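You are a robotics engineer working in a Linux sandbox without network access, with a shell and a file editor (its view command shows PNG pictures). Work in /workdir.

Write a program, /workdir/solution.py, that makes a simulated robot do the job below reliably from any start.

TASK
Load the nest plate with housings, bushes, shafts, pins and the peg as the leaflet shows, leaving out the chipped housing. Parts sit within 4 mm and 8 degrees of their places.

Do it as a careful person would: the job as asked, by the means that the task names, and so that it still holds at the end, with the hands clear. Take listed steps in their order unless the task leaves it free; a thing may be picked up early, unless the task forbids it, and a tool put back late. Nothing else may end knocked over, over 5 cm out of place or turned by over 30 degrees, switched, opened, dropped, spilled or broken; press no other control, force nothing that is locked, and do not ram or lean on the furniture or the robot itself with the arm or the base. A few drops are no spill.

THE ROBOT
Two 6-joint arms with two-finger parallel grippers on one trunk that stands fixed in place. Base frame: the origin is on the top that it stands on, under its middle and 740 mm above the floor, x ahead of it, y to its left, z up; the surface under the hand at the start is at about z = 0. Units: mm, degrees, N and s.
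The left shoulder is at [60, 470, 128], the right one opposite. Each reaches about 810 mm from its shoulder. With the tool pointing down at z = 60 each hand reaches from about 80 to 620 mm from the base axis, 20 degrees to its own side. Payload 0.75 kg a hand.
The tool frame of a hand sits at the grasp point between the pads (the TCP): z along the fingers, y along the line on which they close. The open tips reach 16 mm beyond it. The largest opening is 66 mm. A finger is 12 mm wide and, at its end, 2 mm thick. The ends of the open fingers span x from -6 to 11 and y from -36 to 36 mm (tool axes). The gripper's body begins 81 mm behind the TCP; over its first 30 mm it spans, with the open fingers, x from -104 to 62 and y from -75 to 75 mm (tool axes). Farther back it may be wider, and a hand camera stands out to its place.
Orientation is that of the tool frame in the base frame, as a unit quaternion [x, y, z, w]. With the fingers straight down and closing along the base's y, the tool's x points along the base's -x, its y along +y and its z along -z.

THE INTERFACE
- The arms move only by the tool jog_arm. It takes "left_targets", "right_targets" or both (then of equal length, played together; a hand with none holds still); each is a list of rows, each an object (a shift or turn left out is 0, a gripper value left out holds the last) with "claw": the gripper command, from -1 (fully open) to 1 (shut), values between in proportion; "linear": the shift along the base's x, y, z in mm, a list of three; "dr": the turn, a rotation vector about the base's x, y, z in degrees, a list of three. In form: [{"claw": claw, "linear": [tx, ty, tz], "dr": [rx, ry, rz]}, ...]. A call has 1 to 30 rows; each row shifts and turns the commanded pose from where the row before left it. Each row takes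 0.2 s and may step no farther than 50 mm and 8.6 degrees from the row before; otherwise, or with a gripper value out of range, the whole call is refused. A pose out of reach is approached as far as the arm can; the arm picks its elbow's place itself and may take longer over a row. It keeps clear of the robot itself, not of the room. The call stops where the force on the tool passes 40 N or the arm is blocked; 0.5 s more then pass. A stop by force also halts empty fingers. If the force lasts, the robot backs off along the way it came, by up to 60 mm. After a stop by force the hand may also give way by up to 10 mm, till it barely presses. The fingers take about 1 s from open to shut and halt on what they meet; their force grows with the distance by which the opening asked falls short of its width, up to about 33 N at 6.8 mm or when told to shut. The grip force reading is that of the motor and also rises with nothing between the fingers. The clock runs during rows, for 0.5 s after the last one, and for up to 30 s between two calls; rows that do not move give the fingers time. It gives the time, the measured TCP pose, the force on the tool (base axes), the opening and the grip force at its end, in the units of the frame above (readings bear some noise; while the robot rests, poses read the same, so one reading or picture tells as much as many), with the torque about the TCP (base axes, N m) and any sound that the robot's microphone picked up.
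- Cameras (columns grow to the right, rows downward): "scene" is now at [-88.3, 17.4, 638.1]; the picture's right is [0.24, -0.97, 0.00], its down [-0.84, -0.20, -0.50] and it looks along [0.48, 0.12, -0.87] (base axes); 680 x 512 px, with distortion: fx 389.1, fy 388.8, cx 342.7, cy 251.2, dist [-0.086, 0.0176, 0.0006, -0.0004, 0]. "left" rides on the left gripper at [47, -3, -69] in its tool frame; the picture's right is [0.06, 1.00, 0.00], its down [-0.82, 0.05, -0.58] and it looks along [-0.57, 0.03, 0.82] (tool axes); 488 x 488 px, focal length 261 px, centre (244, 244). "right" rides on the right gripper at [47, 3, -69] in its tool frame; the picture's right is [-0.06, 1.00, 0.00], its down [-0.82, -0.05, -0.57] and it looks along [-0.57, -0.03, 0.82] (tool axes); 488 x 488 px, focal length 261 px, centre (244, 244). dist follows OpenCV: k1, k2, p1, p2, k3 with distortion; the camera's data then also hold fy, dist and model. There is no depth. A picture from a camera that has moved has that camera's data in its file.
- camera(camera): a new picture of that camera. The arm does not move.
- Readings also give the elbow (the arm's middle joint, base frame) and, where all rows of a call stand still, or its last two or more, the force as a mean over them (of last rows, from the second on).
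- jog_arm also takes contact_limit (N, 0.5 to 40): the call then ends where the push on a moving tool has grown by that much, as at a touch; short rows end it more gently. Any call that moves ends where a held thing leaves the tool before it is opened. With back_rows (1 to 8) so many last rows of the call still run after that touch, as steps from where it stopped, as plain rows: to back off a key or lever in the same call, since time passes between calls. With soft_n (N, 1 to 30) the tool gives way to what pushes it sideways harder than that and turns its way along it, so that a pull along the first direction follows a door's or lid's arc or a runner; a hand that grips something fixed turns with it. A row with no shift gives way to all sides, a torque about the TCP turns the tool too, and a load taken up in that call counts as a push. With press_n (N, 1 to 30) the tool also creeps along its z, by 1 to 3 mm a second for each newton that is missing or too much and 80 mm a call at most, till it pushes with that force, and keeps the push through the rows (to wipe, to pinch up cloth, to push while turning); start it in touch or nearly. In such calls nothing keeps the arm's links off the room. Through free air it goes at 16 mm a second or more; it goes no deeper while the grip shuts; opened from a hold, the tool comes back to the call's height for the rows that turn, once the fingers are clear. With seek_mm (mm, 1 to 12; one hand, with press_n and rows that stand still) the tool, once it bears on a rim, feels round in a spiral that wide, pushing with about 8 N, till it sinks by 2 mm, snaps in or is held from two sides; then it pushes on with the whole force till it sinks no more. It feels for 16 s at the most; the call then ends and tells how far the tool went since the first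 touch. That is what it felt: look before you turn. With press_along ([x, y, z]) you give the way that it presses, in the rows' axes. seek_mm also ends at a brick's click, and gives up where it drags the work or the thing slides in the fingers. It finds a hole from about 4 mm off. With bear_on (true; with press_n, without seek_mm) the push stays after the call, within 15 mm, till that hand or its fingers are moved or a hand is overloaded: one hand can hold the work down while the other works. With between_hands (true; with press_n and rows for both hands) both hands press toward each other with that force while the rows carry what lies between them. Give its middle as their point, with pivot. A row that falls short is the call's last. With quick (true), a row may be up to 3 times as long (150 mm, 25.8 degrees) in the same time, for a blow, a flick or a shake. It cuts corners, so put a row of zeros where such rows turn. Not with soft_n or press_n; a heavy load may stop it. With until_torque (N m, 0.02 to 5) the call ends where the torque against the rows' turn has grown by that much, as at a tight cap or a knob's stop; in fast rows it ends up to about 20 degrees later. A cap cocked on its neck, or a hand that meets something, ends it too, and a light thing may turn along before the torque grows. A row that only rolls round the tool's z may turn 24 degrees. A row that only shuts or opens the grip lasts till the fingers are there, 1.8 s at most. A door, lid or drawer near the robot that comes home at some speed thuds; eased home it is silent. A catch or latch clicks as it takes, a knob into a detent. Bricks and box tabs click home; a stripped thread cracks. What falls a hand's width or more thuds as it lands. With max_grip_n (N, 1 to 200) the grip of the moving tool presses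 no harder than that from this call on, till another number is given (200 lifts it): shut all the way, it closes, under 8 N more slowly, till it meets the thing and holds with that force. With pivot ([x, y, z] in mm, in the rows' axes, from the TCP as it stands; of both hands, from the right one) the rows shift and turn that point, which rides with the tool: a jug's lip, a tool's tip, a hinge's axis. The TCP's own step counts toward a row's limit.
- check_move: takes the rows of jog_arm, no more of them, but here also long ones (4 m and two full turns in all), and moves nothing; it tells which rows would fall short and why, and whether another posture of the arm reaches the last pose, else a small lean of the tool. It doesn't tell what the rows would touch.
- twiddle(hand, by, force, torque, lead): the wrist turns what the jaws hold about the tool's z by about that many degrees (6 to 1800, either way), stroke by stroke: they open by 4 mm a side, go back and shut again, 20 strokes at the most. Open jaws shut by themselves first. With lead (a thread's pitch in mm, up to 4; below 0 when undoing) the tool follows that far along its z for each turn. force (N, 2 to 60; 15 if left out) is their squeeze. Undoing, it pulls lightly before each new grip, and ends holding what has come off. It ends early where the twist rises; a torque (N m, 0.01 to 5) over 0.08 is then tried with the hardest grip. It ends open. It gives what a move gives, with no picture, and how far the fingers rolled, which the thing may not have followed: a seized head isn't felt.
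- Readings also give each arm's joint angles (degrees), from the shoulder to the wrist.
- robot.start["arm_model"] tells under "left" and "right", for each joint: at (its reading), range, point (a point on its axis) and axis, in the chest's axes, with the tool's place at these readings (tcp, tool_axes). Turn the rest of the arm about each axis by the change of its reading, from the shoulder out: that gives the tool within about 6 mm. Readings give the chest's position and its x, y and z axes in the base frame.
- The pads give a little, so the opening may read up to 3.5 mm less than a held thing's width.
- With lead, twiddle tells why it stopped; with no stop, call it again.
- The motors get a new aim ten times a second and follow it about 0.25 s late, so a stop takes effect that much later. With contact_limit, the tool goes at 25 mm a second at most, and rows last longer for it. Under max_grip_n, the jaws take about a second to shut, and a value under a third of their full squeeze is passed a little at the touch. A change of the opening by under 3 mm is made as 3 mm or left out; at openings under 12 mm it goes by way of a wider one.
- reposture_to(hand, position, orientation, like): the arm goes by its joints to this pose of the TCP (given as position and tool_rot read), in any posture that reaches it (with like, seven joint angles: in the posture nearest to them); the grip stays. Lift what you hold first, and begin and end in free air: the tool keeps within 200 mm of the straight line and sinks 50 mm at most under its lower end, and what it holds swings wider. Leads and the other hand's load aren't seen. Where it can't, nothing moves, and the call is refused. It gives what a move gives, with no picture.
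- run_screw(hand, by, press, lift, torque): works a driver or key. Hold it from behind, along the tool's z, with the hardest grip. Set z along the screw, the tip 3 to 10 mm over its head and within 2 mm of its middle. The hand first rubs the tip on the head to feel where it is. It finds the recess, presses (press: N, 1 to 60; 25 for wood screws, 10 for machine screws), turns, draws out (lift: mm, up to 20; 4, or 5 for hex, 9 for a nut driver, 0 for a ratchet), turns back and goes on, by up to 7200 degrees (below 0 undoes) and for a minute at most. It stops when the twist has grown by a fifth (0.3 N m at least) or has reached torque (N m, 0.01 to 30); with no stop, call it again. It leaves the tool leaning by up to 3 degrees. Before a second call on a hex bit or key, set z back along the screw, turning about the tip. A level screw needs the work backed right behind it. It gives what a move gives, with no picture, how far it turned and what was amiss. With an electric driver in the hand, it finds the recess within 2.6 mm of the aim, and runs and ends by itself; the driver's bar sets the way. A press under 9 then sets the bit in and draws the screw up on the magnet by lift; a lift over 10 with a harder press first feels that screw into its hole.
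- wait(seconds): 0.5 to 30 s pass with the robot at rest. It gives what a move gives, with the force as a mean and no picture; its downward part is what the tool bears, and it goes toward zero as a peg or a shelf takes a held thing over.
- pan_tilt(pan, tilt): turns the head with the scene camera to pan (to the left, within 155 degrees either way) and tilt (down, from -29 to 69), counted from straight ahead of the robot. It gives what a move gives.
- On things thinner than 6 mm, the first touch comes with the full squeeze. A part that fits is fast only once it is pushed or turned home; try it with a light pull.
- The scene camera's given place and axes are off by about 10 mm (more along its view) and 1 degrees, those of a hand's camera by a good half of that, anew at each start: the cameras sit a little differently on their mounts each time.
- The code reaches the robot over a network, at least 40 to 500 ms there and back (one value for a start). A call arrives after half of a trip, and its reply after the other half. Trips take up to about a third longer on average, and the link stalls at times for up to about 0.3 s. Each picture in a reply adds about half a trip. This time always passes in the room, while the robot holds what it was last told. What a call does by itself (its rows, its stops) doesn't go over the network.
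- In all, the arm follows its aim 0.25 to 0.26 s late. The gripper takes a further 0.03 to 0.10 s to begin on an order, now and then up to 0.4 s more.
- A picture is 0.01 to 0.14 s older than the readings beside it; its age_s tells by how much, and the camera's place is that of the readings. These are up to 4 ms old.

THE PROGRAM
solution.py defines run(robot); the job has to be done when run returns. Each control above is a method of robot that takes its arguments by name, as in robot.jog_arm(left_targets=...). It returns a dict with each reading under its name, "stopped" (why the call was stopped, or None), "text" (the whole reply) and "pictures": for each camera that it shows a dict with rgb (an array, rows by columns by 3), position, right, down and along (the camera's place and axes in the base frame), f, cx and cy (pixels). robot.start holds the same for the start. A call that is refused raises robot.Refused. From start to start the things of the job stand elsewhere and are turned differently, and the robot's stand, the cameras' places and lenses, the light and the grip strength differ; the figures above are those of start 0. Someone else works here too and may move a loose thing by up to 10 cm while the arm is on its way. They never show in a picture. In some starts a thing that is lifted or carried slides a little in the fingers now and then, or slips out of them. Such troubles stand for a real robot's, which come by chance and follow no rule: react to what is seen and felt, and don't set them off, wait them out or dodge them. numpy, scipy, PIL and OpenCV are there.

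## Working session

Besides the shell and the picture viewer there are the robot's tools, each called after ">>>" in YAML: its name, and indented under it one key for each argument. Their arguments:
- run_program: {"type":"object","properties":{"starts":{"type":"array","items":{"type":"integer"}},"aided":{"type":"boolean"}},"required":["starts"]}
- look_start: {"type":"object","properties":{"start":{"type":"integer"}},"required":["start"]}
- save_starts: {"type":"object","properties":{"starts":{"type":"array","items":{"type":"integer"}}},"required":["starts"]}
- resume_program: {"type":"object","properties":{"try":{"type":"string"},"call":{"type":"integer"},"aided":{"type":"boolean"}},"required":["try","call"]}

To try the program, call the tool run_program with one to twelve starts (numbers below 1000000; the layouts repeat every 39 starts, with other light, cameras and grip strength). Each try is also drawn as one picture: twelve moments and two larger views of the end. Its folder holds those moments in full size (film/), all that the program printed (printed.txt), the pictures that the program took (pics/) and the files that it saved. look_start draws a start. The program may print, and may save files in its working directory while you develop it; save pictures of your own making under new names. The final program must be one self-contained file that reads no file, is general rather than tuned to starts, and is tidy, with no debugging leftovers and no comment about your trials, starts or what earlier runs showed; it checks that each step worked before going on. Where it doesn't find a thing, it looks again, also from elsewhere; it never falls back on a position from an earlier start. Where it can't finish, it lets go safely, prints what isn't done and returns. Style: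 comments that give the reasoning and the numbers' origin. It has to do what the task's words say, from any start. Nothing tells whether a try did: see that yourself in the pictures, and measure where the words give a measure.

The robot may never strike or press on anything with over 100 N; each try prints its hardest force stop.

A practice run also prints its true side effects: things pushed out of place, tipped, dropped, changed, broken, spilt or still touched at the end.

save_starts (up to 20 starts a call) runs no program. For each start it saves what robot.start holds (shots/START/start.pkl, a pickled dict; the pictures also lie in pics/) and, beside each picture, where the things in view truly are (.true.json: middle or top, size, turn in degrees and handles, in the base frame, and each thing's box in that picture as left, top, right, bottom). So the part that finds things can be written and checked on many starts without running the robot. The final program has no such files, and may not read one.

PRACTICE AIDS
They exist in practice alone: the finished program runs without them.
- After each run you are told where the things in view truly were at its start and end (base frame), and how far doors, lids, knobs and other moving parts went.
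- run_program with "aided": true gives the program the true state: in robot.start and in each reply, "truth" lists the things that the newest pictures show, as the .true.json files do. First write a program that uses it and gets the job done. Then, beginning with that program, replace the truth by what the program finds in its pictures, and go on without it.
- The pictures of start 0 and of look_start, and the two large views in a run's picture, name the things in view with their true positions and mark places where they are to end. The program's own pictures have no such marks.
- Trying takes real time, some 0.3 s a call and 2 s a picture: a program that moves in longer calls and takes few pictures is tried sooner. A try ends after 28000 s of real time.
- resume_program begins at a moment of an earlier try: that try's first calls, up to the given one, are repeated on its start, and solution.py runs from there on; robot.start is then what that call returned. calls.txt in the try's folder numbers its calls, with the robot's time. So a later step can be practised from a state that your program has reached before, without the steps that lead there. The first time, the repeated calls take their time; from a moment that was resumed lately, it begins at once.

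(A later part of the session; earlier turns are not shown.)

```bash
cd /workdir && cat src/65_finding.py; cat build.py w/rec.py w/drop.py w/sm.py
```

```text
# ---------------------------------------------------------------- finding parts

SURE = 0.52  # real parts rate above this, stains and shadows below
FALLEN = 9.0  # a part that leans less is righted by the closing fingers


def share_of(view, tint, pixels):
    seen = view.shows(pixels)
    return (sample(view.tint(tint), pixels) * seen).sum() / max(seen.sum(), 1)


def visible(view, bodies):
    """The share of the bodies' corners that the picture shows."""
    return view.shows(view.project(np.vstack(bodies))).mean()


def slopes_of(image, blur):
    return blur * np.stack([gaussian_filter(image, blur, order) for order in ((0, 1), (1, 0))], -1)


def alignment(view, slopes, shape, frame, shifts=np.zeros(3), count=60):
    """How much more a picture changes across a part's outline than along it: 0 for grain, up to 1.

    It is worked out for each of an array of small shifts of the part.
    """
    points, normals, _ = shape.edges(view, frame)
    thin = slice(None, None, 1 + len(points) // count)
    pixels, normals = view.project(shifts[..., None, :] + placed(frame, points[thin])), normals[thin]
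    seen = view.shows(pixels)
    columns, rows = np.moveaxis((pixels * seen[..., None]).round().astype(int), -1, 0)
    slope = slopes[rows, columns]
    lead = abs((slope * normals).sum(-1)) - abs((slope * normals[:, ::-1] * [1, -1]).sum(-1))
    return (np.clip(lead / 2, -1, 1) * seen).sum(-1) / np.maximum(seen.sum(-1), 0.8 * len(normals))


def seeds(view, kind, tint, rests, xs, ys):
    """Poses on a grid where the picture looks like a part in one of those rest poses, the likeliest first."""
    spots = grid(xs, ys, [0]).reshape(len(xs), len(ys), 3)
    scores = np.zeros((len(rests), len(xs), len(ys)))
    if tint:
        pixels = view.project(spots + placed(rests[0], kind.height / 2 * UP))
        # A bore shows the bench, and would push the peak off the middle.
        patches = binary_fill_holes((sample(view.tint(tint), pixels) > 0.5) & view.shows(pixels))
        scores[0], least = gaussian_filter(1.0 * patches, max(kind.width, kind.height / 2) / 3 / (xs[1] - xs[0])), 0.2
    else:
        # Bare steel is as grey as the bench; only its outline tells. That changes little within a tile.
        distance = np.linalg.norm(spots.mean((0, 1)) - view.eye)
        slopes, least = slopes_of(view.rgb.mean(2), np.clip(1.5 * view.focal[0] / distance, 1, 2.5)), 0.28
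        for i, j in itertools.product(range(0, len(xs), 16), range(0, len(ys), 16)):
            tile = spots[i:i + 16, j:j + 16]
            if view.shows(view.project(tile)).any():
                middle = tile.mean((0, 1))
                scores[:, i:i + 16, j:j + 16] = [
                    alignment(view, slopes, kind.shape, shifted(rest, middle), tile - middle) for rest in rests]
    score = scores.max(0)
    peaks = np.argwhere((score == maximum_filter(score, 9)) & (score > least))
    return [shifted(rests[scores[:, i, j].argmax()], spots[i, j]) for i, j in sorted(peaks, key=lambda at: -score[tuple(at)])]


def rating(view, kind, shape, found):
    """How surely a fit shows that kind of part, from 0 to 1."""
    if found.count < 12:
        return 0.0
    points, normals, _ = shape.edges(view, found.frame)
    outline = view.project(placed(found.frame, points))
    inner = np.vstack([(body - body.mean(0)) * 0.75 + body.mean(0) for body in shape.bodies_at(found.frame)])
    if kind.tint:
        coloured = share_of(view, kind.tint, view.project(inner)) - share_of(view, kind.tint, outline + 3 * normals) / 2
        return found.support * ramp(coloured, 0.15, 0.45) * ramp(visible(view, [inner]), 0.25, 0.6)
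    # Steel is grey all over, and stands on the bench, not in front of the lighter floor.
    _, saturation, value = sample(view.hsv, view.project(inner)).T
    steel = np.mean((saturation < 0.3) & (value > 0.17))
    around = np.percentile(sample(view.hsv, outline + 4 * normals)[:, 2], 40)
    return (alignment(view, slopes_of(view.rgb.mean(2), 1.0), shape, found.frame, count=500)
            * ramp(steel, 0.6, 0.9) * ramp(around, 0.7, 0.6))


def measure(view, kind, shape, guess, yaws=(0,)):
    """Fit a part that rests near a guess, turned by one of the yaws; returns its pose and rating."""
    scale = view.focal[0] / np.linalg.norm(guess[:3, 3] - view.eye)
    reaches = np.maximum(np.array([7, 4, 2.5, 1.5, 1]) * scale, [4, 3, 2.5, 2, 2])
    spread = [8, 8, 0.3, 0.05, 0.05, 15 if kind.period or lean_of(guess) > FALLEN else 0.01]
    found = best_fit([view], shape, [guess @ standing(0, 0, 0, yaw) for yaw in yaws], spread, reaches,
                     pose(kind.height / 2 * UP, guess[:3, :3].T))
    return found.frame, rating(view, kind, shape, found)


def centred(kind, middle, rotation):
    return pose(middle, rotation) @ pose(-kind.height / 2 * UP)


def attitudes(kind):
    """Rotations of a part, close enough together for a fit to get from the nearest to the true one."""
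    if kind in REVERSIBLE:
        leans = [(0, 1), (20, 8), (40, 12), (58, 20), (74, 24), (90, 24)]
    else:
        leans = [(0, 1), (30, 8), (70, 12), (95, 12), (120, 12), (150, 8), (180, 1)]
    return [about_z(toward) @ about_y(lean) @ about_z(yaw) for lean, count in leans
            for toward in np.arange(count) * 360 / count for yaw in range(0, kind.period or 1, 30 if count == 1 else 90)]


def locate(views, kind, spot, floor):
    """A part in any pose within 170 mm of a spot, as pictures from several sides agree on it, with its rating.

    floor gives the height of what lies under a point. Each picture suggests rays; along these all
    attitudes are tried in all pictures, the best are fitted, and the winner's neighbourhood is tried again.
    """
    shape, (xs, ys) = kind.shape, (np.arange(-170, 170, 3.0) + middle for middle in spot[:2])
    slopes = [slopes_of(20 * view.tint(shape.tint) if shape.tint else view.rgb.mean(2), 2.0) for view in views]

    def sunk(frame):
        return floor(placed(frame, kind.height / 2 * UP)) - np.vstack(shape.bodies_at(frame))[:, 2].min()

    def filled(view, frame):
        """Clutter has outlines too, but not the part's colour within them."""
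        core = np.vstack([circle(kind.width / 5, height, 6) for height in np.linspace(0.15, 0.85, 5) * kind.height])
        return 1.0 if shape.tint else share_of(view, kind.tint or "steel", view.project(placed(frame, core)))

    def starts_among(middles):
        shifts = middles - middles.mean(0)
        for rotation in attitudes(kind):
            frame = centred(kind, middles.mean(0), rotation)
            scores = sum(alignment(view, slope, shape, frame, shifts, 30) for view, slope in zip(views, slopes))
            scores *= shifts[:, 2] > sunk(frame) - 7
            yield scores.max(), shifted(frame, shifts[scores.argmax()])

    def fitted(starts):
        for _, start in sorted(starts, key=lambda pair: -pair[0])[:16]:
            found = fit(views, shape, start, [5, 5, 5, 15, 15, 25 if kind.period else 0.01], (8, 6, 4, 2.5, 2),
                        pose(kind.height / 2 * UP))
            weights = np.array([visible(view, shape.bodies_at(found.frame)) for view in views])
            ratings = [rating(view, kind, shape, found) * ramp(filled(view, found.frame), 0.1, 0.5) for view in views]
            sureness = weights @ ratings / max(weights.sum(), 1.2) * ramp(found.support, 0.4, 0.65)
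            yield found.frame, sureness * (sunk(found.frame) < 5)

    rests = [centred(kind, (floor(spot) + kind.width / 2 + 4) * UP, about_z(yaw) @ about_y(90))
             for yaw in range(0, 180, 15)] + [pose(floor(spot) * UP)]
    starts, near, wide = [], np.arange(-6, 7, 3), np.arange(-12, 13, 3)
    for view, tint in itertools.product(views, {kind.tint, shape.tint}):
        likely = [seed for seed in seeds(view, kind, tint, rests, xs, ys) if tint or filled(view, seed) > 0.55]
        for seed in likely[:2 if tint else 4]:
            pixel = view.project(placed(seed, kind.height / 2 * UP))
            ray = np.array([view.on_level(pixel, height) for height in np.arange(8, 66, 4)])
            starts += starts_among((ray + grid(near, near, [0])).reshape(-1, 3))
    best = max(fitted(starts), key=lambda pair: pair[1], default=(pose(), 0.0))
    if best[1] > 0:
        again = fitted(starts_among(placed(best[0], kind.height / 2 * UP) + grid(wide, wide, wide)))
        best = max(best, *again, key=lambda pair: pair[1])
    return best


def flange_corners(view, frame):
    """For each corner of a green housing: is it there? None where the boss or something else hides it.

    The chip takes all beyond 25 mm from the middle, so the points lie 30 to 32 mm out, round the screw hole.
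    """
    view = view.without([placed(frame, GREEN.shape.bodies[1])])
    patch = np.array([[26.5, 16.5, 4.7], [25.8, 18.5, 4.7], [24.5, 20.2, 4.7], [22.5, 21.3, 4.7], [24, 19, 4.7]])
    corners = []
    for signs in ([1, 1, 1], [1, -1, 1], [-1, -1, 1], [-1, 1, 1]):
        pixels = view.project(placed(frame, patch * signs))
        share = share_of(view, "green", pixels)
        corners.append(None if view.shows(pixels).sum() < 3 or 0.3 < share < 0.55 else share > 0.5)
    return corners


class Thing:
    """A part with its pose, how sure and from how far it was seen, and the seat that it fills, if any."""

    def __init__(self, kind, frame, rating, distance):
        self.kind, self.frame, self.rating, self.distance = kind, frame, rating, distance
        self.seat, self.setbacks = None, 0
        self.astray = False  # True if it does not simply stand on the bench or in the rack
        self.whole = None if kind is GREEN else True  # None: not yet inspected

    @property
    def middle(self):
        return placed(self.frame, self.kind.height / 2 * UP)

    @property
    def bodies(self):
        return self.kind.shape.bodies_at(self.frame)

    @property
    def obstacles(self):
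        if self.kind in (RACK, STAND):
            return [Obstacle(self.frame, self.kind.shape.bodies[0][:, :2].max(0), 0, self.kind.height)]
        return [Obstacle(standing(*body.mean(0)[:2]), (0, 0),
                         np.linalg.norm((body - body.mean(0))[:, :2], axis=1).max(), body[:, 2].max())
                for body in self.bodies]


class Bench:
    """What is known of the bench: plate, leaflet, pegboard and loose things."""

    def __init__(self, plate, leaflet, wall):
        self.plate, self.leaflet, self.wall, self.things = plate, leaflet, wall, []
        self.mirages = []  # what seemed to be there from afar, and was not from close by

    @property
    def plate_obstacle(self):
        return Obstacle(self.plate @ pose(Plate.CORNERS.mean(0)), np.ptp(Plate.CORNERS[:, :2], axis=0) / 2, 0, 0)

    @property
    def fixtures(self):
        sheet = Obstacle(self.leaflet @ LEAFLET_LEAN @ standing(LEAFLET[0] / 2, 0), LEAFLET / 2, 10, 10)
        return ROBOT + [self.wall, sheet, self.plate_obstacle]

    def obstacles(self, *excepted):
        return self.fixtures + [obstacle for thing in self.things if thing not in excepted
                                for obstacle in thing.obstacles]

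    def loose(self, kind):
        return [thing for thing in self.things if thing.kind is kind and not thing.seat]

    def in_nest(self, nest):
        return [thing for thing in self.things if nest and thing.seat == nest]

    def floor(self, spot):
        return (Plate.TOP - Plate.DEPTH) * (clearance(spot[None] * [1, 1, 0], [self.plate_obstacle]) == 0)

    def resting(self, kind, frame):
        """A part's pose lowered or raised onto what lies under it, and the shape that shows of it there."""
        spot = frame[None, :3, 3] * [1, 1, 0]
        if kind is SHAFT and any(clearance(spot, rack.obstacles) == 0 for rack in self.loose(RACK)):
            # The rack's holes are 15 mm deep.
            return shifted(frame, (5 - frame[2, 3]) * UP), kind.shape.above(15)
        return shifted(frame, -frame[2, 3] * UP), kind.shape

    def masked(self, view, kind):
        """The view without what could be mistaken for that kind of part."""
        bodies = [placed(self.leaflet @ LEAFLET_LEAN, grid([-6, 303], [-216, 216], [0]))]
        if kind.tint in ("dark", None):
            bodies += ROBOT_BODIES
        if kind.tint == "dark":
            bodies.append(placed(self.plate, np.vstack([Plate.CORNERS, Plate.CORNERS - Plate.TOP * UP])))
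        for thing in self.things:
            alike = thing.kind.tint == kind.tint or (kind.tint in ("dark", None) and thing.kind.tint)
            if thing.seat or thing.astray or (thing.kind is not kind and alike and (thing.kind is not RACK or kind is BUSH)):
                bodies += [] if (kind, thing.kind) == (RACK, BUSH) else thing.bodies
        return view.without(bodies, 1)

    def scan(self, view, middle, reach):
        """Bring the loose things within reach of a spot up to date with a picture."""
        xs, ys = (np.arange(-half, half, 3.0) + centre for centre, half in zip(middle, np.broadcast_to(reach, 2)))
        for kind in (RACK, GREEN, BLUE, BUSH, PEG, SHAFT, STAND, PIN):
            clean, confirmed = self.masked(view, kind), []
            for thing in self.loose(kind):
                if (abs(thing.frame[:2, 3] - middle[:2]) < reach).all() and not thing.astray:
                    start, shape = self.resting(kind, thing.frame)
                    frame, sureness = measure(clean, kind, shape, start)
                    self.enter(clean, kind, frame, sureness, confirmed)
                    close = np.linalg.norm(frame[:3, 3] - view.eye) < max(thing.distance - 100, 300)
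                    if sureness < 0.35 and close and visible(clean, thing.bodies) > 0.9:
                        thing.rating = 0.0
                        self.mirages.append(thing)
            holes = [pose(hole) for rack in self.loose(RACK) for hole in placed(rack.frame, RACK_HOLES)
                     if kind is SHAFT and (abs(hole[:2] - middle[:2]) < reach).all()]
            for seed in holes + seeds(clean, kind, kind.tint, [pose()], xs, ys)[:30]:
                start, shape = self.resting(kind, seed)
                fresh = all(apart(start, thing.frame) > kind.width / 2 + 8 for thing in confirmed)
                in_reach = min(apart(start, pose(shoulder)) for shoulder in SHOULDERS.values()) < 760
                if fresh and in_reach and clearance(start[None, :3, 3] + UP, self.fixtures) > 8:
                    yaws = range(0, 180, 30) if kind.period else (0,)
                    self.enter(clean, kind, *measure(clean, kind, shape, start, yaws), confirmed)
            # Where more turn up than there are, those seen worst and from afar are the false ones.
            ranked = sorted((thing for thing in self.things if thing.kind is kind),
                            key=lambda thing: (not thing.seat, not thing.astray, thing.distance / 2500 - thing.rating))
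            self.things = [thing for thing in self.things if thing.rating > 0 and thing not in ranked[kind.count:]]

    def find_astray(self, views, kind, spot):
        """The likeliest part of that kind near a spot that is not yet known, in whatever pose."""
        known = [body for thing in self.things for body in thing.bodies
                 if thing.kind is kind or (kind, thing.kind) == (BUSH, RACK)]
        known += ROBOT_BODIES + [placed(self.leaflet @ LEAFLET_LEAN, grid([6, 303], [-216, 216], [0]))]
        frame, sureness = locate([view.without(known, 1) for view in views], kind, spot, self.floor)
        thing = Thing(kind, frame, sureness, np.linalg.norm(frame[:3, 3] - views[0].eye))
        thing.astray = lean_of(frame) > 5 or frame[2, 3] > 3
        if not thing.astray:
            thing.frame = standing(*thing.middle[:2], 0, yaw_of(frame))
        return thing

    def enter(self, view, kind, frame, rating, confirmed):
        """Add a measured part, or update the known one at that place unless that was seen much better."""
        distance = np.linalg.norm(frame[:3, 3] - view.eye)
        refuted = any(other.kind is kind and apart(other.frame, frame) < 20 for other in self.mirages)
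        if rating < SURE or (refuted and distance > 300):
            return
        same = [thing for thing in self.loose(kind) if apart(thing.frame, frame) < max(25, 0.8 * kind.width)]
        if not same:
            same = [Thing(kind, frame, rating, distance)]
            self.things += same
        thing = min(same, key=lambda other: apart(other.frame, frame))
        if distance < thing.distance + 80 and rating > thing.rating - 0.3 * (thing not in confirmed) and not thing.astray:
            thing.frame, thing.rating, thing.distance = frame, rating, distance
        confirmed.append(thing)


import sys,glob
parts=sorted(glob.glob('/workdir/src/*.py'))+sys.argv[1:]
text=''.join(open(p).read() for p in parts).rstrip()+'\n'
if not sys.argv[1:]: text=''.join(l for l in text.splitlines(True) if not l.rstrip().endswith('#D'))
open('/workdir/solution.py','w').write(text)
import pickle, time, traceback
_N=[0];_LOG=[];_OUT=[]
_print=print
def trace(*a):
    _OUT.append(' '.join([f'[{_N[0]}]']+[np.array2string(np.asarray(x),precision=1,suppress_small=True) if isinstance(x,np.ndarray) else (f'{x:.2f}' if isinstance(x,float) else str(x)) for x in a]))
def print(*a):
    trace('PRINT',*a)
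    if 'Looking again' not in str(a): _print(f'[{_N[0]}]',*[str(x)[:150] for x in a])
class _Rec:
    def __init__(s,r): s.r=r;s.start=r.start;s.Refused=r.Refused
    def __getattr__(s,n):
        def call(**k):
            _N[0]+=1;r=getattr(s.r,n)(**k);d=dict(r)
            if d.get('pictures'): d['pictures']={c:dict(p,rgb=cv2.imencode('.png',p['rgb'])[1]) for c,p in d['pictures'].items()}
            _LOG.append((n,k,d))
            if r.get('stopped') or 'out of reach' in r['text'] or 'sound' in r['text']: trace('!!',n,r.get('stopped'),[l[:150] for l in r['text'].split('\n') if 'reach' in l or 'sound' in l])
            return r
        return call
_run=run
_look=Arm.look;_VIEWS=[]
def _l(self):
    v=_look(self);_VIEWS.append((_N[0],self.side,v.frame,self.tool,self.width,self.errors));v.n=_N[0];return v
Arm.look=_l
_STATES={};_JOB=[]
_KINDS={k.name:k for k in (GREEN,BLUE,BUSH,SHAFT,PIN,PEG,RACK,STAND)}
def _snap(job):
    b=job.bench
    return copy.deepcopy(dict(arms=[{k:v for k,v in vars(a).items() if k!='robot'} for a in job.arms],working=job.working and job.working.side,head_error=job.head_error,
        plate=b.plate,leaflet=b.leaflet,wall=tuple(b.wall),things=[dict(vars(t),kind=t.kind.name) for t in b.things],
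        load=job.load and dict(vars(job.load),kind=job.load.kind.name),hold=(job.taken,job.held,job.mishap),
        mirages=[(t.kind.name,t.frame) for t in b.mirages],flags=([(k.name,s) for k,s in job.missing],[k.name for k in job.searched],job.troubled,job.reviewed)))
def _restore(job,s):
    for a,d in zip(job.arms,s['arms']): vars(a).update(d)
    job.working={a.side:a for a in job.arms}.get(s['working']);job.head_error=s['head_error']
    job.bench=Bench(s['plate'],s['leaflet'],Obstacle(*s['wall']))
    def mk(d):
        t=Thing(_KINDS[d['kind']],d['frame'],1,1);vars(t).update(d,kind=t.kind);return t
    job.bench.things=[mk(d) for d in s['things']]
    if 'hold' in s: job.load=s['load'] and mk(s['load']);job.taken,job.held,job.mishap=s['hold']
    job.bench.mirages=[Thing(_KINDS[k],f,0,0) for k,f in s.get('mirages',[])]
    if 'flags' in s: m,k,job.troubled,job.reviewed=s['flags'];job.missing=[(_KINDS[a],b) for a,b in m];job.searched={_KINDS[a] for a in k}
_init=Job.__init__
def _i(self,robot): _init(self,robot);_JOB[:]=[self]
Job.__init__=_i
def _wrap(name):
    f=getattr(Job,name)
    def g(self,*a):
        _STATES.setdefault(_N[0],_snap(self));return f(self,*a)
    setattr(Job,name,g)
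_wrap('advance');_wrap('recover');_wrap('review')
_HUNTS=[]
_fa=getattr(Bench,'find_astray',None)
def _f(self,views,kind,spot):
    _HUNTS.append(dict(n=_N[0],views=[v.n for v in views],kind=kind.name,spot=spot,state=_snap(_JOB[0])))
    t=time.process_time();r=_fa(self,views,kind,spot)
    if r: trace('  found',r.middle,'lean',lean_of(r.frame),r.rating,'cpu',time.process_time()-t)
    return r
Bench.find_astray=_f
def run(robot):
    t0=time.time()
    try: _run(_Rec(robot))
    except Exception: _print(traceback.format_exc()[-700:]);trace(traceback.format_exc())
    trace('real',time.time()-t0,'cpu',time.process_time())
    open('trace.txt','w').write('\n'.join(_OUT)+'\n')
    pickle.dump(_HUNTS,open('hunts.pkl','wb'))
    pickle.dump(_STATES,open('states.pkl','wb'))
    pickle.dump((dict(robot.start),_LOG,_VIEWS),open('rec.pkl','wb'))
# dev only: let parts go on purpose, to practise the recovery
_HAZ={'green housing':.002,'blue housing':.002,'bush':.008,'shaft':.012,'pin':.010,'peg':.025};_DROPS=[]
_rng=np.random.default_rng(int(time.time()*1e6)%2**31)
_play=Arm.play;_ARMED=[False]
def _p(self,rows):
    job=_JOB[0]
    if job.holds(self) and _ARMED[0] and any(rows):
        hits=[i for i in range(min(len(rows),26)) if _rng.random()<_HAZ[job.load.kind.name]*(job.load.kind.name not in _DROPS)]
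        if hits:
            i=hits[0];c=1-2*min(self.width+9,66)/OPEN
            part=[dict(r,claw=1) for r in rows[:i]]+[dict(r,claw=c) for r in rows[i:i+3]]
            self.note(self.robot.jog_arm(**{self.side+'_targets':part}))
            self.note(self.robot.jog_arm(**{self.side+'_targets':[{'claw':1},{'claw':1}]}))
            self.command,self.command_known=self.joints-self.lag(self.joints),False
            _DROPS.append(job.load.kind.name);trace('DROP',job.load.kind.name,(self.tool@job.held)[:3,3],self.width)
            raise Setback('injected drop')
    return _play(self,rows)
Arm.play=_p
def _arm(name,before,after):
    f=getattr(Job,name)
    def g(self,*a):
        if before is not None: _ARMED[0]=before
        r=f(self,*a)
        if after is not None: _ARMED[0]=after
        return r
    setattr(Job,name,g)
_arm('pick',False,True);_arm('descend',False,None)
# short story of a run's troubles
import sys,re,glob
for d in sorted(glob.glob(f'/workdir/runs/{sys.argv[1]}*')):
    print('==',d.split('/')[-1]);lo,hi=(int(sys.argv[2]),int(sys.argv[3])) if sys.argv[2:] else (None,None)
    last=None;hunts=0
    for l in open(d+'/trace.txt'):
        m=re.match(r'\[(\d+)\] +(.*)',l)
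        if not m: continue
        n,t=int(m.group(1)),re.sub(r' +',' ',m.group(2)).replace('[ ','[').replace(' ]',']')
        if lo is not None:
            if lo<=n<=hi: print(n,t[:170])
            continue
        if t.startswith('found'):
            if float(t.split()[-3])<.2: hunts+=1;continue
            t=t[:t.index(' cpu')]
        if re.match(r'DROP|PRINT (Look|While)|found|righting|set down|!!|review',t):
            if hunts: print(f'  ({hunts} empty hunts)');hunts=0
            t=t.replace('PRINT Looking again: ','* ')[:130]
            if t!=last and 'injected' not in t: print(n,t)
            last=t
    if hunts: print(f'  ({hunts} empty hunts)')
```

```bash
cd /workdir && python3 build.py w/rec.py && python3 -c "import ast;ast.parse(open('solution.py').read())" && cp -r src /tmp/src_ctx7 && cat src/30_view.py src/40_shapes.py
```

```text
# ---------------------------------------------------------------- pictures

# Hue, its tolerance (degrees) and least saturation of the coloured things, after white balance.
TINTS = {"green": (155, 28, 0.30), "blue": (234, 26, 0.28), "brass": (44, 13, 0.42), "orange": (18, 13, 0.48)}
# What changes across an edge, going outward: it gets lighter, the tint ends, or anything at all.
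LIGHTER, TINT_ENDS, ANY = range(3)


def ramp(value, low, high):
    return np.clip((value - low) / (high - low), 0, 1)


def sample(image, pixels):
    """Image values at an array of pixel positions."""
    flat = pixels.reshape(-1, 2).T[::-1]
    planes = [map_coordinates(plane, flat, order=1, mode="nearest") for plane in np.atleast_3d(image).transpose(2, 0, 1)]
    return np.stack(planes, -1).reshape(pixels.shape[:-1] + image.shape[2:])


class View:
    """A picture with the true pose of its camera and a mask of what is hidden in it."""

    def __init__(self, picture, frame):
        self.frame = frame
        self.focal = np.array([picture["f"], picture.get("fy", picture["f"])])
        self.centre = np.array([picture["cx"], picture["cy"]])
        self.distortion = np.array(picture.get("dist", np.zeros(5)), float)
        rgb = picture["rgb"].astype(np.float32)
        # The bench is grey, and lighter than plate and fingers: it sets colour and brightness.
        pixels = grid(np.arange(0, rgb.shape[1], 6), np.arange(0, rgb.shape[0], 6), [0])[:, :2].astype(int)
        near = (abs(self.on_level(pixels, 0)[:, :2] - [280, 0]) < [300, 560]).all(1)
        coarse = rgb[pixels[:, 1], pixels[:, 0]][near if near.mean() > 0.2 else slice(None)]
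        level = coarse.mean(1)
        grey = (level > np.percentile(level, 45)) & (np.ptp(coarse, axis=1) < 0.3 * level)
        self.rgb = rgb * np.float32(128 / np.median(coarse[grey] if grey.any() else coarse + 1, axis=0))
        self.hsv = cv2.cvtColor(cv2.GaussianBlur(self.rgb, (0, 0), 0.7) / 255, cv2.COLOR_RGB2HSV)
        self.hidden, self.tints = np.zeros(rgb.shape[:2], np.uint8), {}

    @property
    def eye(self):
        return self.frame[:3, 3]

    def project(self, points):
        local = (np.asarray(points, float) - self.eye) @ self.frame[:3, :3]
        flat = local[..., :2] / np.maximum(local[..., 2:], 1.0)
        if self.distortion.any():
            k1, k2, p1, p2, k3 = self.distortion
            x, y = flat[..., 0], flat[..., 1]
            r = np.minimum(x * x + y * y, 4.0)
            gain = 1 + r * (k1 + r * (k2 + r * k3))
            flat = np.stack([x * gain + 2 * p1 * x * y + p2 * (r + 2 * x * x),
                             y * gain + p1 * (r + 2 * y * y) + 2 * p2 * x * y], -1)
        return flat * self.focal + self.centre

    def on_level(self, pixels, height):
        """Where the pixels' rays meet a level plane; far off for rays that don't."""
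        flat = cv2.undistortPoints(((np.reshape(pixels, (-1, 1, 2)) - self.centre) / self.focal),
                                   np.eye(3), self.distortion)[:, 0]
        rays = np.c_[flat, np.ones(len(flat))] @ self.frame[:3, :3].T
        return self.eye + rays * ((height - self.eye[2]) / np.minimum(rays[:, 2:], -1e-3))

    def shows(self, pixels):
        size = np.array(self.hidden.shape[::-1])
        index = np.clip(pixels, 0, size - 1).round().astype(int)
        inside = ((pixels > 3) & (pixels < size - 4)).all(-1)
        return inside & (self.hidden[index[..., 1], index[..., 0]] == 0)

    def hide(self, bodies, margin=2):
        """Mask convex bodies, each given by points in the base frame."""
        for points in bodies:
            points = points[(points - self.eye) @ self.frame[:3, 2] > 4]
            if len(points) > 2:
                hull = cv2.convexHull(self.project(points).round().astype(np.int32))
                cv2.fillConvexPoly(self.hidden, hull, 1)
                cv2.polylines(self.hidden, [hull], True, 1, 2 * margin + 1)

    def without(self, bodies, margin=2):
        """A copy of this view in which those bodies are masked as well."""
        view = copy.copy(self)
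        view.hidden = self.hidden.copy()
        view.hide(bodies, margin)
        return view

    def tint(self, name):
        """How surely each pixel has that colour, from 0 to 1."""
        if name not in self.tints:
            hue, saturation, value = self.hsv.transpose(2, 0, 1)
            if name == "dark":
                share = ramp(value, 0.27, 0.21) * (1 - self.tint("blue")) * (1 - self.tint("green"))
            elif name == "steel":
                share = ramp(value, 0.29, 0.37) * ramp(saturation, 0.45, 0.3)
            else:
                middle, tolerance, least = TINTS[name]
                share = (ramp(abs(wrapped(hue - middle)), tolerance + 3, tolerance - 3)
                         * ramp(saturation, least - 0.08, least + 0.08) * ramp(value, 0.05, 0.09))
            self.tints[name] = share.astype(np.float32)
        return self.tints[name]

    def edges_near(self, pixels, normals, kinds, reach, tint):
        """Offset along its normal and strength of the best edge within reach of each pixel."""
        steps = np.arange(-reach - 2.5, reach + 2.6, 0.5)
        line = pixels[:, None] + normals[:, None] * steps[:, None]
        slope = 2 * gaussian_filter1d(sample(self.rgb, line), 1.3, axis=1, order=1, mode="nearest")
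        response = np.sqrt((slope ** 2).mean(2))
        response[kinds == LIGHTER] = slope[kinds == LIGHTER].mean(2)
        peak = (response >= np.roll(response, 1, 1)) & (response > np.roll(response, -1, 1))
        worth = response * peak * (abs(steps) <= reach)
        if tint:
            share = sample(self.tint(tint), line)
            ends = np.clip(np.roll(share, 4, 1) - np.roll(share, -5, 1), 0, 1)
            worth = np.where((kinds == TINT_ENDS)[:, None], worth * ends, worth)
        # The root keeps a strong edge at the end of the reach from outbidding a fair one close by.
        best = (np.sqrt(np.maximum(worth, 0)) * np.exp(-0.5 * (steps / reach) ** 2)).argmax(1).clip(1, len(steps) - 2)
        rows = np.arange(len(best))
        a, b, c = (response[rows, best + k] for k in (-1, 0, 1))
        return steps[best] + 0.25 * np.clip((a - c) / np.minimum(a - 2 * b + c, -1e-6), -2, 2), worth[rows, best]


def best_match(view, pattern, guess, ranges):
    """The pose on the bench, within ranges (x, y, yaw) of a guess, where a light and dark pattern fits best.

    Returns it with its correlation. A coarse search is followed by one four times as fine.
    """
    points, light = pattern
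    brightness, best = cv2.GaussianBlur(np.minimum(view.rgb.mean(2), 220), (0, 0), 1.5), (guess, -1.0)
    for ranges, steps in ((ranges, (16, 16, 8)), ((16, 16, 8), (4, 4, 2))):
        xs, ys, yaws = (np.arange(-reach, reach + 1, step) for reach, step in zip(ranges, steps))
        middles = grid(xs, ys, [0]) + best[0][:3, 3] * [1, 1, 0]
        for yaw in yaws + yaw_of(best[0]):
            pixels = view.project(middles[:, None] + points @ about_z(yaw).T)
            seen = view.shows(pixels)
            columns, rows = (pixels * seen[..., None]).round().astype(int).transpose(2, 0, 1)
            count = seen.sum(1, keepdims=True) + 1e-9
            a, b = ((value - (value * seen).sum(1, keepdims=True) / count) * seen
                    for value in (brightness[rows, columns], light))
            scores = (a * b).sum(1) / np.sqrt((a * a).sum(1) * (b * b).sum(1) + 1e-9) * ramp(seen.mean(1), 0.2, 0.6)
            if scores.max() > best[1]:
                best = standing(*middles[scores.argmax()], yaw), scores.max()
    return best


def normals_of(view, frame, points, tangents):
    """Picture normals of a contour; they point outward if it runs anticlockwise seen from above."""
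    along = view.project(placed(frame, points + 0.3 * tangents)) - view.project(placed(frame, points))
    return along[:, ::-1] * [-1, 1] / (np.linalg.norm(along, axis=1, keepdims=True) + 1e-9)


Fit = collections.namedtuple("Fit", "frame support count")


def fit(views, shape, guess, spread, reaches=(7, 4, 2.5, 2), pivot=pose()):
    """Pull a shape's edges onto those of one or more pictures.

    spread tells how far the guess may be off along and about the axes of pivot, a pose in the
    shape's frame. support is the share of the count visible edge points that found an edge.
    """
    # Blur and glare make a part look a little stouter or slimmer. That is fitted too, lest it be taken for depth.
    prior, step = np.diag(1 / np.square(np.r_[spread, shape.swell])), np.zeros(7)

    def frame_at(change):
        return nudged(guess @ pivot, change[:6]) @ inverse(pivot)

    def matched(view, reach):
        """For each edge point: its distance from the picture's edge, that edge's strength, and seven slopes."""
        def pixels_at(change):
            return view.project(placed(frame_at(change), points * (1 + change[6] / 100 * (1 - UP))))

        points, normals, kinds = shape.edges(view, frame_at(step))
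        pixels = pixels_at(step)
        offsets, strength = view.edges_near(pixels, normals, kinds, reach, shape.tint)
        slopes = [((pixels_at(step + 0.01 * axis) - pixels) * normals).sum(1) / 0.01 for axis in np.eye(7)]
        seen = view.shows(pixels) & view.shows(pixels + 2 * normals) & view.shows(pixels - 2 * normals)
        return np.stack([-offsets, strength, *slopes], 1)[seen]

    for reach in reaches:
        table = np.vstack([matched(view, reach) for view in views])
        if len(table) < 8:
            return Fit(guess, 0.0, 0)
        miss, strength, slopes = table[:, 0], table[:, 1], table[:, 2:]
        # Neighbouring points err alike, so a long outline counts as 60 points of 0.5 pixels' scatter.
        trust = ramp(strength, 1.0, 5.0) * 4 * min(1.0, 60 * len(views) / len(table))
        for scale in np.array([0.7, 0.5, 0.35, 0.25, 0.25]) * reach:
            weighted = slopes.T * trust / (1 + (miss / scale) ** 2) ** 2
            change = -np.linalg.solve(weighted @ slopes + prior, weighted @ miss + prior @ step)
            step, miss = step + change, miss + slopes @ change
    return Fit(frame_at(step), float(np.mean((abs(miss) < 1.1) & (strength > 2))), len(table))


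def best_fit(views, shape, guesses, *settings):
    return max((fit(views, shape, guess, *settings) for guess in guesses), key=lambda found: found.support)


# ---------------------------------------------------------------- shapes
# All sizes were measured in calibrated close-ups. A part's origin is the middle of its foot.


def circle(radius, height, count=40):
    angles = np.linspace(0, 2 * np.pi, count, endpoint=False)
    return np.c_[radius * np.cos(angles), radius * np.sin(angles), np.full(count, height)]


def barrel(radius, low, high, bevel_low=0.0, bevel_high=0.0):
    return np.vstack([circle(radius - bevel_low, low), circle(radius, low + bevel_low),
                      circle(radius, high - bevel_high), circle(radius - bevel_high, high)])


def slab(length, width, high, corner):
    ring = circle(corner, 0.0, 24) @ about_z(7.5).T
    ring[:, :2] += np.sign(ring[:, :2]) * [length / 2 - corner, width / 2 - corner]
    return np.vstack([ring, ring + high * UP])


def finger_bodies(opening):
    """The two fingers as convex bodies in the tool frame: wedges from the tips back to their rail."""
    wedge = np.array([[-1, 0, 15.5], [9.6, 0, 15.5], [-1, 2, 15.5], [9.6, 2, 15.5], [25, 0, -25], [19, 22, -30],
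                      [-14, 0, -40], [-14, 22, -40], [25, 0, -45], [25, 40, -45],
                      [-20, 0, -75], [-20, 45, -75], [25, 0, -75], [25, 45, -75]])
    return [(wedge + [0, opening / 2, 0]) * [1, sign, 1] for sign in (1, -1)]


def within_hull(hull, pixels, margin):
    sides = np.roll(hull, -1, 0) - hull
    outward = sides[:, ::-1] * [1, -1] / (np.linalg.norm(sides, axis=1, keepdims=True) + 1e-9)
    return (((pixels[:, None] - hull) * outward).sum(2) < margin).all(1)


class Shape:
    """A part as convex bodies, whose joint outline is its silhouette, and rims seen on its ends."""

    swell = 2.5  # per cent

    def __init__(self, tint, bodies, rims):
        self.tint, self.bodies, self.rims = tint, bodies, rims

    def bodies_at(self, frame):
        return [placed(frame, body) for body in self.bodies]

    def above(self, height):
        """What shows of the part when it stands in a hole up to that height."""
        return Shape(self.tint, [np.maximum(body, [-np.inf, -np.inf, height]) for body in self.bodies], self.rims)

    def edges(self, view, frame):
        outlines = []
        for body in self.bodies:
            pixels = view.project(placed(frame, body))
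            order = cv2.convexHull(pixels.astype(np.float32), returnPoints=False)[:, 0]
            outlines.append((body[order], pixels[order]))
        pieces = []
        for corners, hull in outlines:
            sides = np.roll(hull, -1, 0) - hull
            lengths = np.linalg.norm(sides, axis=1) + 1e-9
            ends = np.cumsum(lengths)
            marks = np.linspace(0, ends[-1], int(np.clip(ends[-1] / 3, 16, 110)), endpoint=False)
            side = np.searchsorted(ends, marks, "right")
            share = 1 - (ends[side] - marks) / lengths[side]
            points = corners[side] + (np.roll(corners, -1, 0) - corners)[side] * share[:, None]
            pixels = view.project(placed(frame, points))
            free = np.ones(len(points), bool)
            for _, other in outlines:
                if other is not hull:
                    free &= ~within_hull(other, pixels, 0.3)
            normals = sides[side, ::-1] * [1, -1] / lengths[side, None]
            pieces.append((points[free], normals[free], np.full(free.sum(), TINT_ENDS if self.tint else ANY)))
        eye = placed(inverse(frame), view.eye)
        low, high = self.bodies[0][:, 2].min(), self.bodies[-1][:, 2].max()
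        for radius, height in self.rims:
            if eye[2] > high + 8 if height > (low + high) / 2 else eye[2] < low - 8:
                points = circle(radius, height, int(np.clip(2 * radius * view.focal[0] / np.linalg.norm(eye), 10, 40)))
                pieces.append((points, normals_of(view, frame, points, np.cross(UP, points) / radius),
                               np.full(len(points), ANY)))
        return [np.concatenate(column) for column in zip(*pieces)]


class Fingertips:
    """The outline of the two open fingers' ends, in the tool frame."""

    tint, swell = None, 0.01

    def edges(self, view, frame):
        line = np.array([[-2.7, 0, 5], [-0.9, 0, 15.4], [9.6, 0, 15.4], [12.6, 8, 0]]) + [0, OPEN / 2, 0]
        sides = [(a, b) for path in (line[::-1], line * [1, -1, 1]) for a, b in zip(path, path[1:])]
        points = np.vstack([np.linspace(a, b, 12)[1:-1] for a, b in sides])
        tangents = np.repeat([(b - a) / np.linalg.norm(b - a) for a, b in sides], 10, axis=0)
        return points, normals_of(view, frame, points, tangents), np.full(len(points), LIGHTER)


class Socket:
    """The light rim of the READY socket; its origin is in the middle of the mouth."""

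    tint, swell = None, 2.5

    def edges(self, view, frame):
        points = np.vstack([circle(12.45, 0.0), circle(7.4, -0.4)])
        tangents = np.cross(UP, points) / np.repeat([-12.45, 7.4], 40)[:, None]
        return points, normals_of(view, frame, points, tangents), np.full(len(points), LIGHTER)


class Plate:
    """The nest plate. Its origin is on its top, amid the pockets; x points to row A, y to column 1."""

    tint, swell = None, 0.01
    TOP, DEPTH = 16.0, 1.8
    POCKET = np.array([50.9, 60.9])
    NESTS = {row + column: np.array([x, y, 0.0]) for row, x in (("A", 43.15), ("B", -43.15))
             for column, y in (("1", 85.4), ("2", 0.0), ("3", -85.4))}
    SOCKET = np.array([42.8, -159.2, 16.0])
    CORNERS = np.array([[89.7, 138.0, 0], [-89.7, 138.0, 0], [-89.7, -191.5, 0], [89.7, -191.5, 0]])

    def __init__(self, empty=tuple(NESTS)):
        self.empty = empty

    def edges(self, view, frame):
        eye = placed(inverse(frame), view.eye)
        points, tangents = [], []
        for name in self.empty:
            corners = self.NESTS[name] + np.c_[self.POCKET / 2 * [[1, 1], [1, -1], [-1, -1], [-1, 1]], np.zeros(4)]
            for a, b in zip(corners, np.roll(corners, -1, 0)):
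                # Where the eye sees a pocket's wall, the light floor begins at the wall's foot.
                sunk = self.DEPTH * (np.cross(b - a, UP) @ (eye - a) > 0)
                points += list(np.linspace(a, b, 10)[1:-1] - sunk * UP)
                tangents += [b - a] * 8
        for a, b in zip(self.CORNERS, np.roll(self.CORNERS, -1, 0)):
            # The near sides show a striped flank; only the far ones stand clean against the bench.
            if np.cross(b - a, UP) @ (eye - a) < 0:
                points += list(np.linspace(a, b, 24)[2:-2])
                tangents += [b - a] * 20
        points, tangents = np.reshape(points, (-1, 3)), np.reshape(tangents, (-1, 3))
        tangents = tangents / np.linalg.norm(tangents, axis=1, keepdims=True)
        return points, normals_of(view, frame, points, tangents), np.full(len(points), LIGHTER)

    @classmethod
    def pattern(cls):
        """Points of the top and whether they are light: the pockets' floors are, the rest is dark."""
        points = grid(np.arange(-84, 85, 12), np.arange(-182, 134, 13), [0])
        light = [(abs(points - middle)[:, :2] < cls.POCKET / 2).all(1) for middle in cls.NESTS.values()]
        return points + cls.TOP * UP, np.any(light, axis=0)


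# The leaflet is an A3 sheet that leans back until its top is 265 mm high; x runs up the sheet.
LEAFLET, LEAFLET_LEAN = np.array([297.0, 420.0]), pose(rotation=about_y(-63.2))


def leaflet_pattern():
    """Points and whether they are light: the gutters between the 3 x 3 figures are, these and the surround not."""
    points = grid(np.arange(-21, 320, 11), np.arange(-231, 232, 11), [0])
    up, across = points[:, 0], points[:, 1]
    beyond = np.maximum(abs(up - LEAFLET[0] / 2) - LEAFLET[0] / 2, abs(across) - LEAFLET[1] / 2)
    from_figure = np.maximum(abs(wrapped(across, 135)) / 55, abs(wrapped(up - 46, 87)) / 34)
    light = (beyond < -3) & (up < 270) & (from_figure > 1)
    sure = light | (beyond > 5) | ((up < 270) & (from_figure < 0.5))
    return placed(LEAFLET_LEAN, points[sure]), light[sure]


# grip: the height on the part where the pads take it. width: what lies between them there.
# period: the turn after which the part looks the same, or 0 if it is round. count: how many there are.
Kind = collections.namedtuple("Kind", "name tint shape height grip width period count")
FLANGE = slab(57.8, 47.8, 4.7, 8)
GREEN = Kind("green housing", "green", Shape("green", [FLANGE, barrel(20.3, 4.7, 20, 0, 1)], [(13.2, 18.6), (12.9, 0)]),
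             20, 16, 40.6, 180, 4)
BLUE = Kind("blue housing", "blue", Shape("blue", [FLANGE, barrel(18.3, 4.7, 23, 0, 1.3)], [(13.5, 21), (13.5, 0)]),
            23, 17, 36.6, 180, 3)
BUSH = Kind("bush", "brass", Shape("brass", [barrel(12.4, 0, 14.4, 0.7), barrel(17, 14.4, 22, 0, 0.55)], [(9, 21.3), (8.6, 0)]),
            22, 19, 34, 0, 3)
# Near the plate a bush's flank mirrors other colours; only its top still looks like itself.
BUSH_TOP = Shape(None, [barrel(17, 21.4, 22, 0, 0.55)], [])
SHAFT = Kind("shaft", "dark", Shape(None, [barrel(8, 0, 66, 1.2, 1.2)], []), 66, 39, 16, 0, 3)
PIN = Kind("pin", None, Shape(None, [barrel(12.5, 0, 57, 0.8, 1.5)], [(11.3, 56.8), (11.3, 0.2)]), 57, 34, 25, 0, 3)
PEG = Kind("peg", "orange", Shape("orange", [barrel(6.7, 0, 14.7, 0.9), barrel(10.9, 14.7, 34, 1.5, 1.5)], []),
           34, 25, 21.8, 0, 1)
REVERSIBLE = (SHAFT, PIN)  # both ends are alike
# The shafts' rack and the peg's stand only have to be kept clear of. The rack is as yellow as brass.
RACK = Kind("rack", "brass", Shape("brass", [slab(170, 100, 20, 1)], []), 20, 0, 100, 180, 1)
RACK_HOLES = grid([-56, 0, 56], [-25, 25], [0])
STAND = Kind("stand", "dark", Shape(None, [slab(50, 40, 14, 1)], []), 14, 0, 40, 180, 1)
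```

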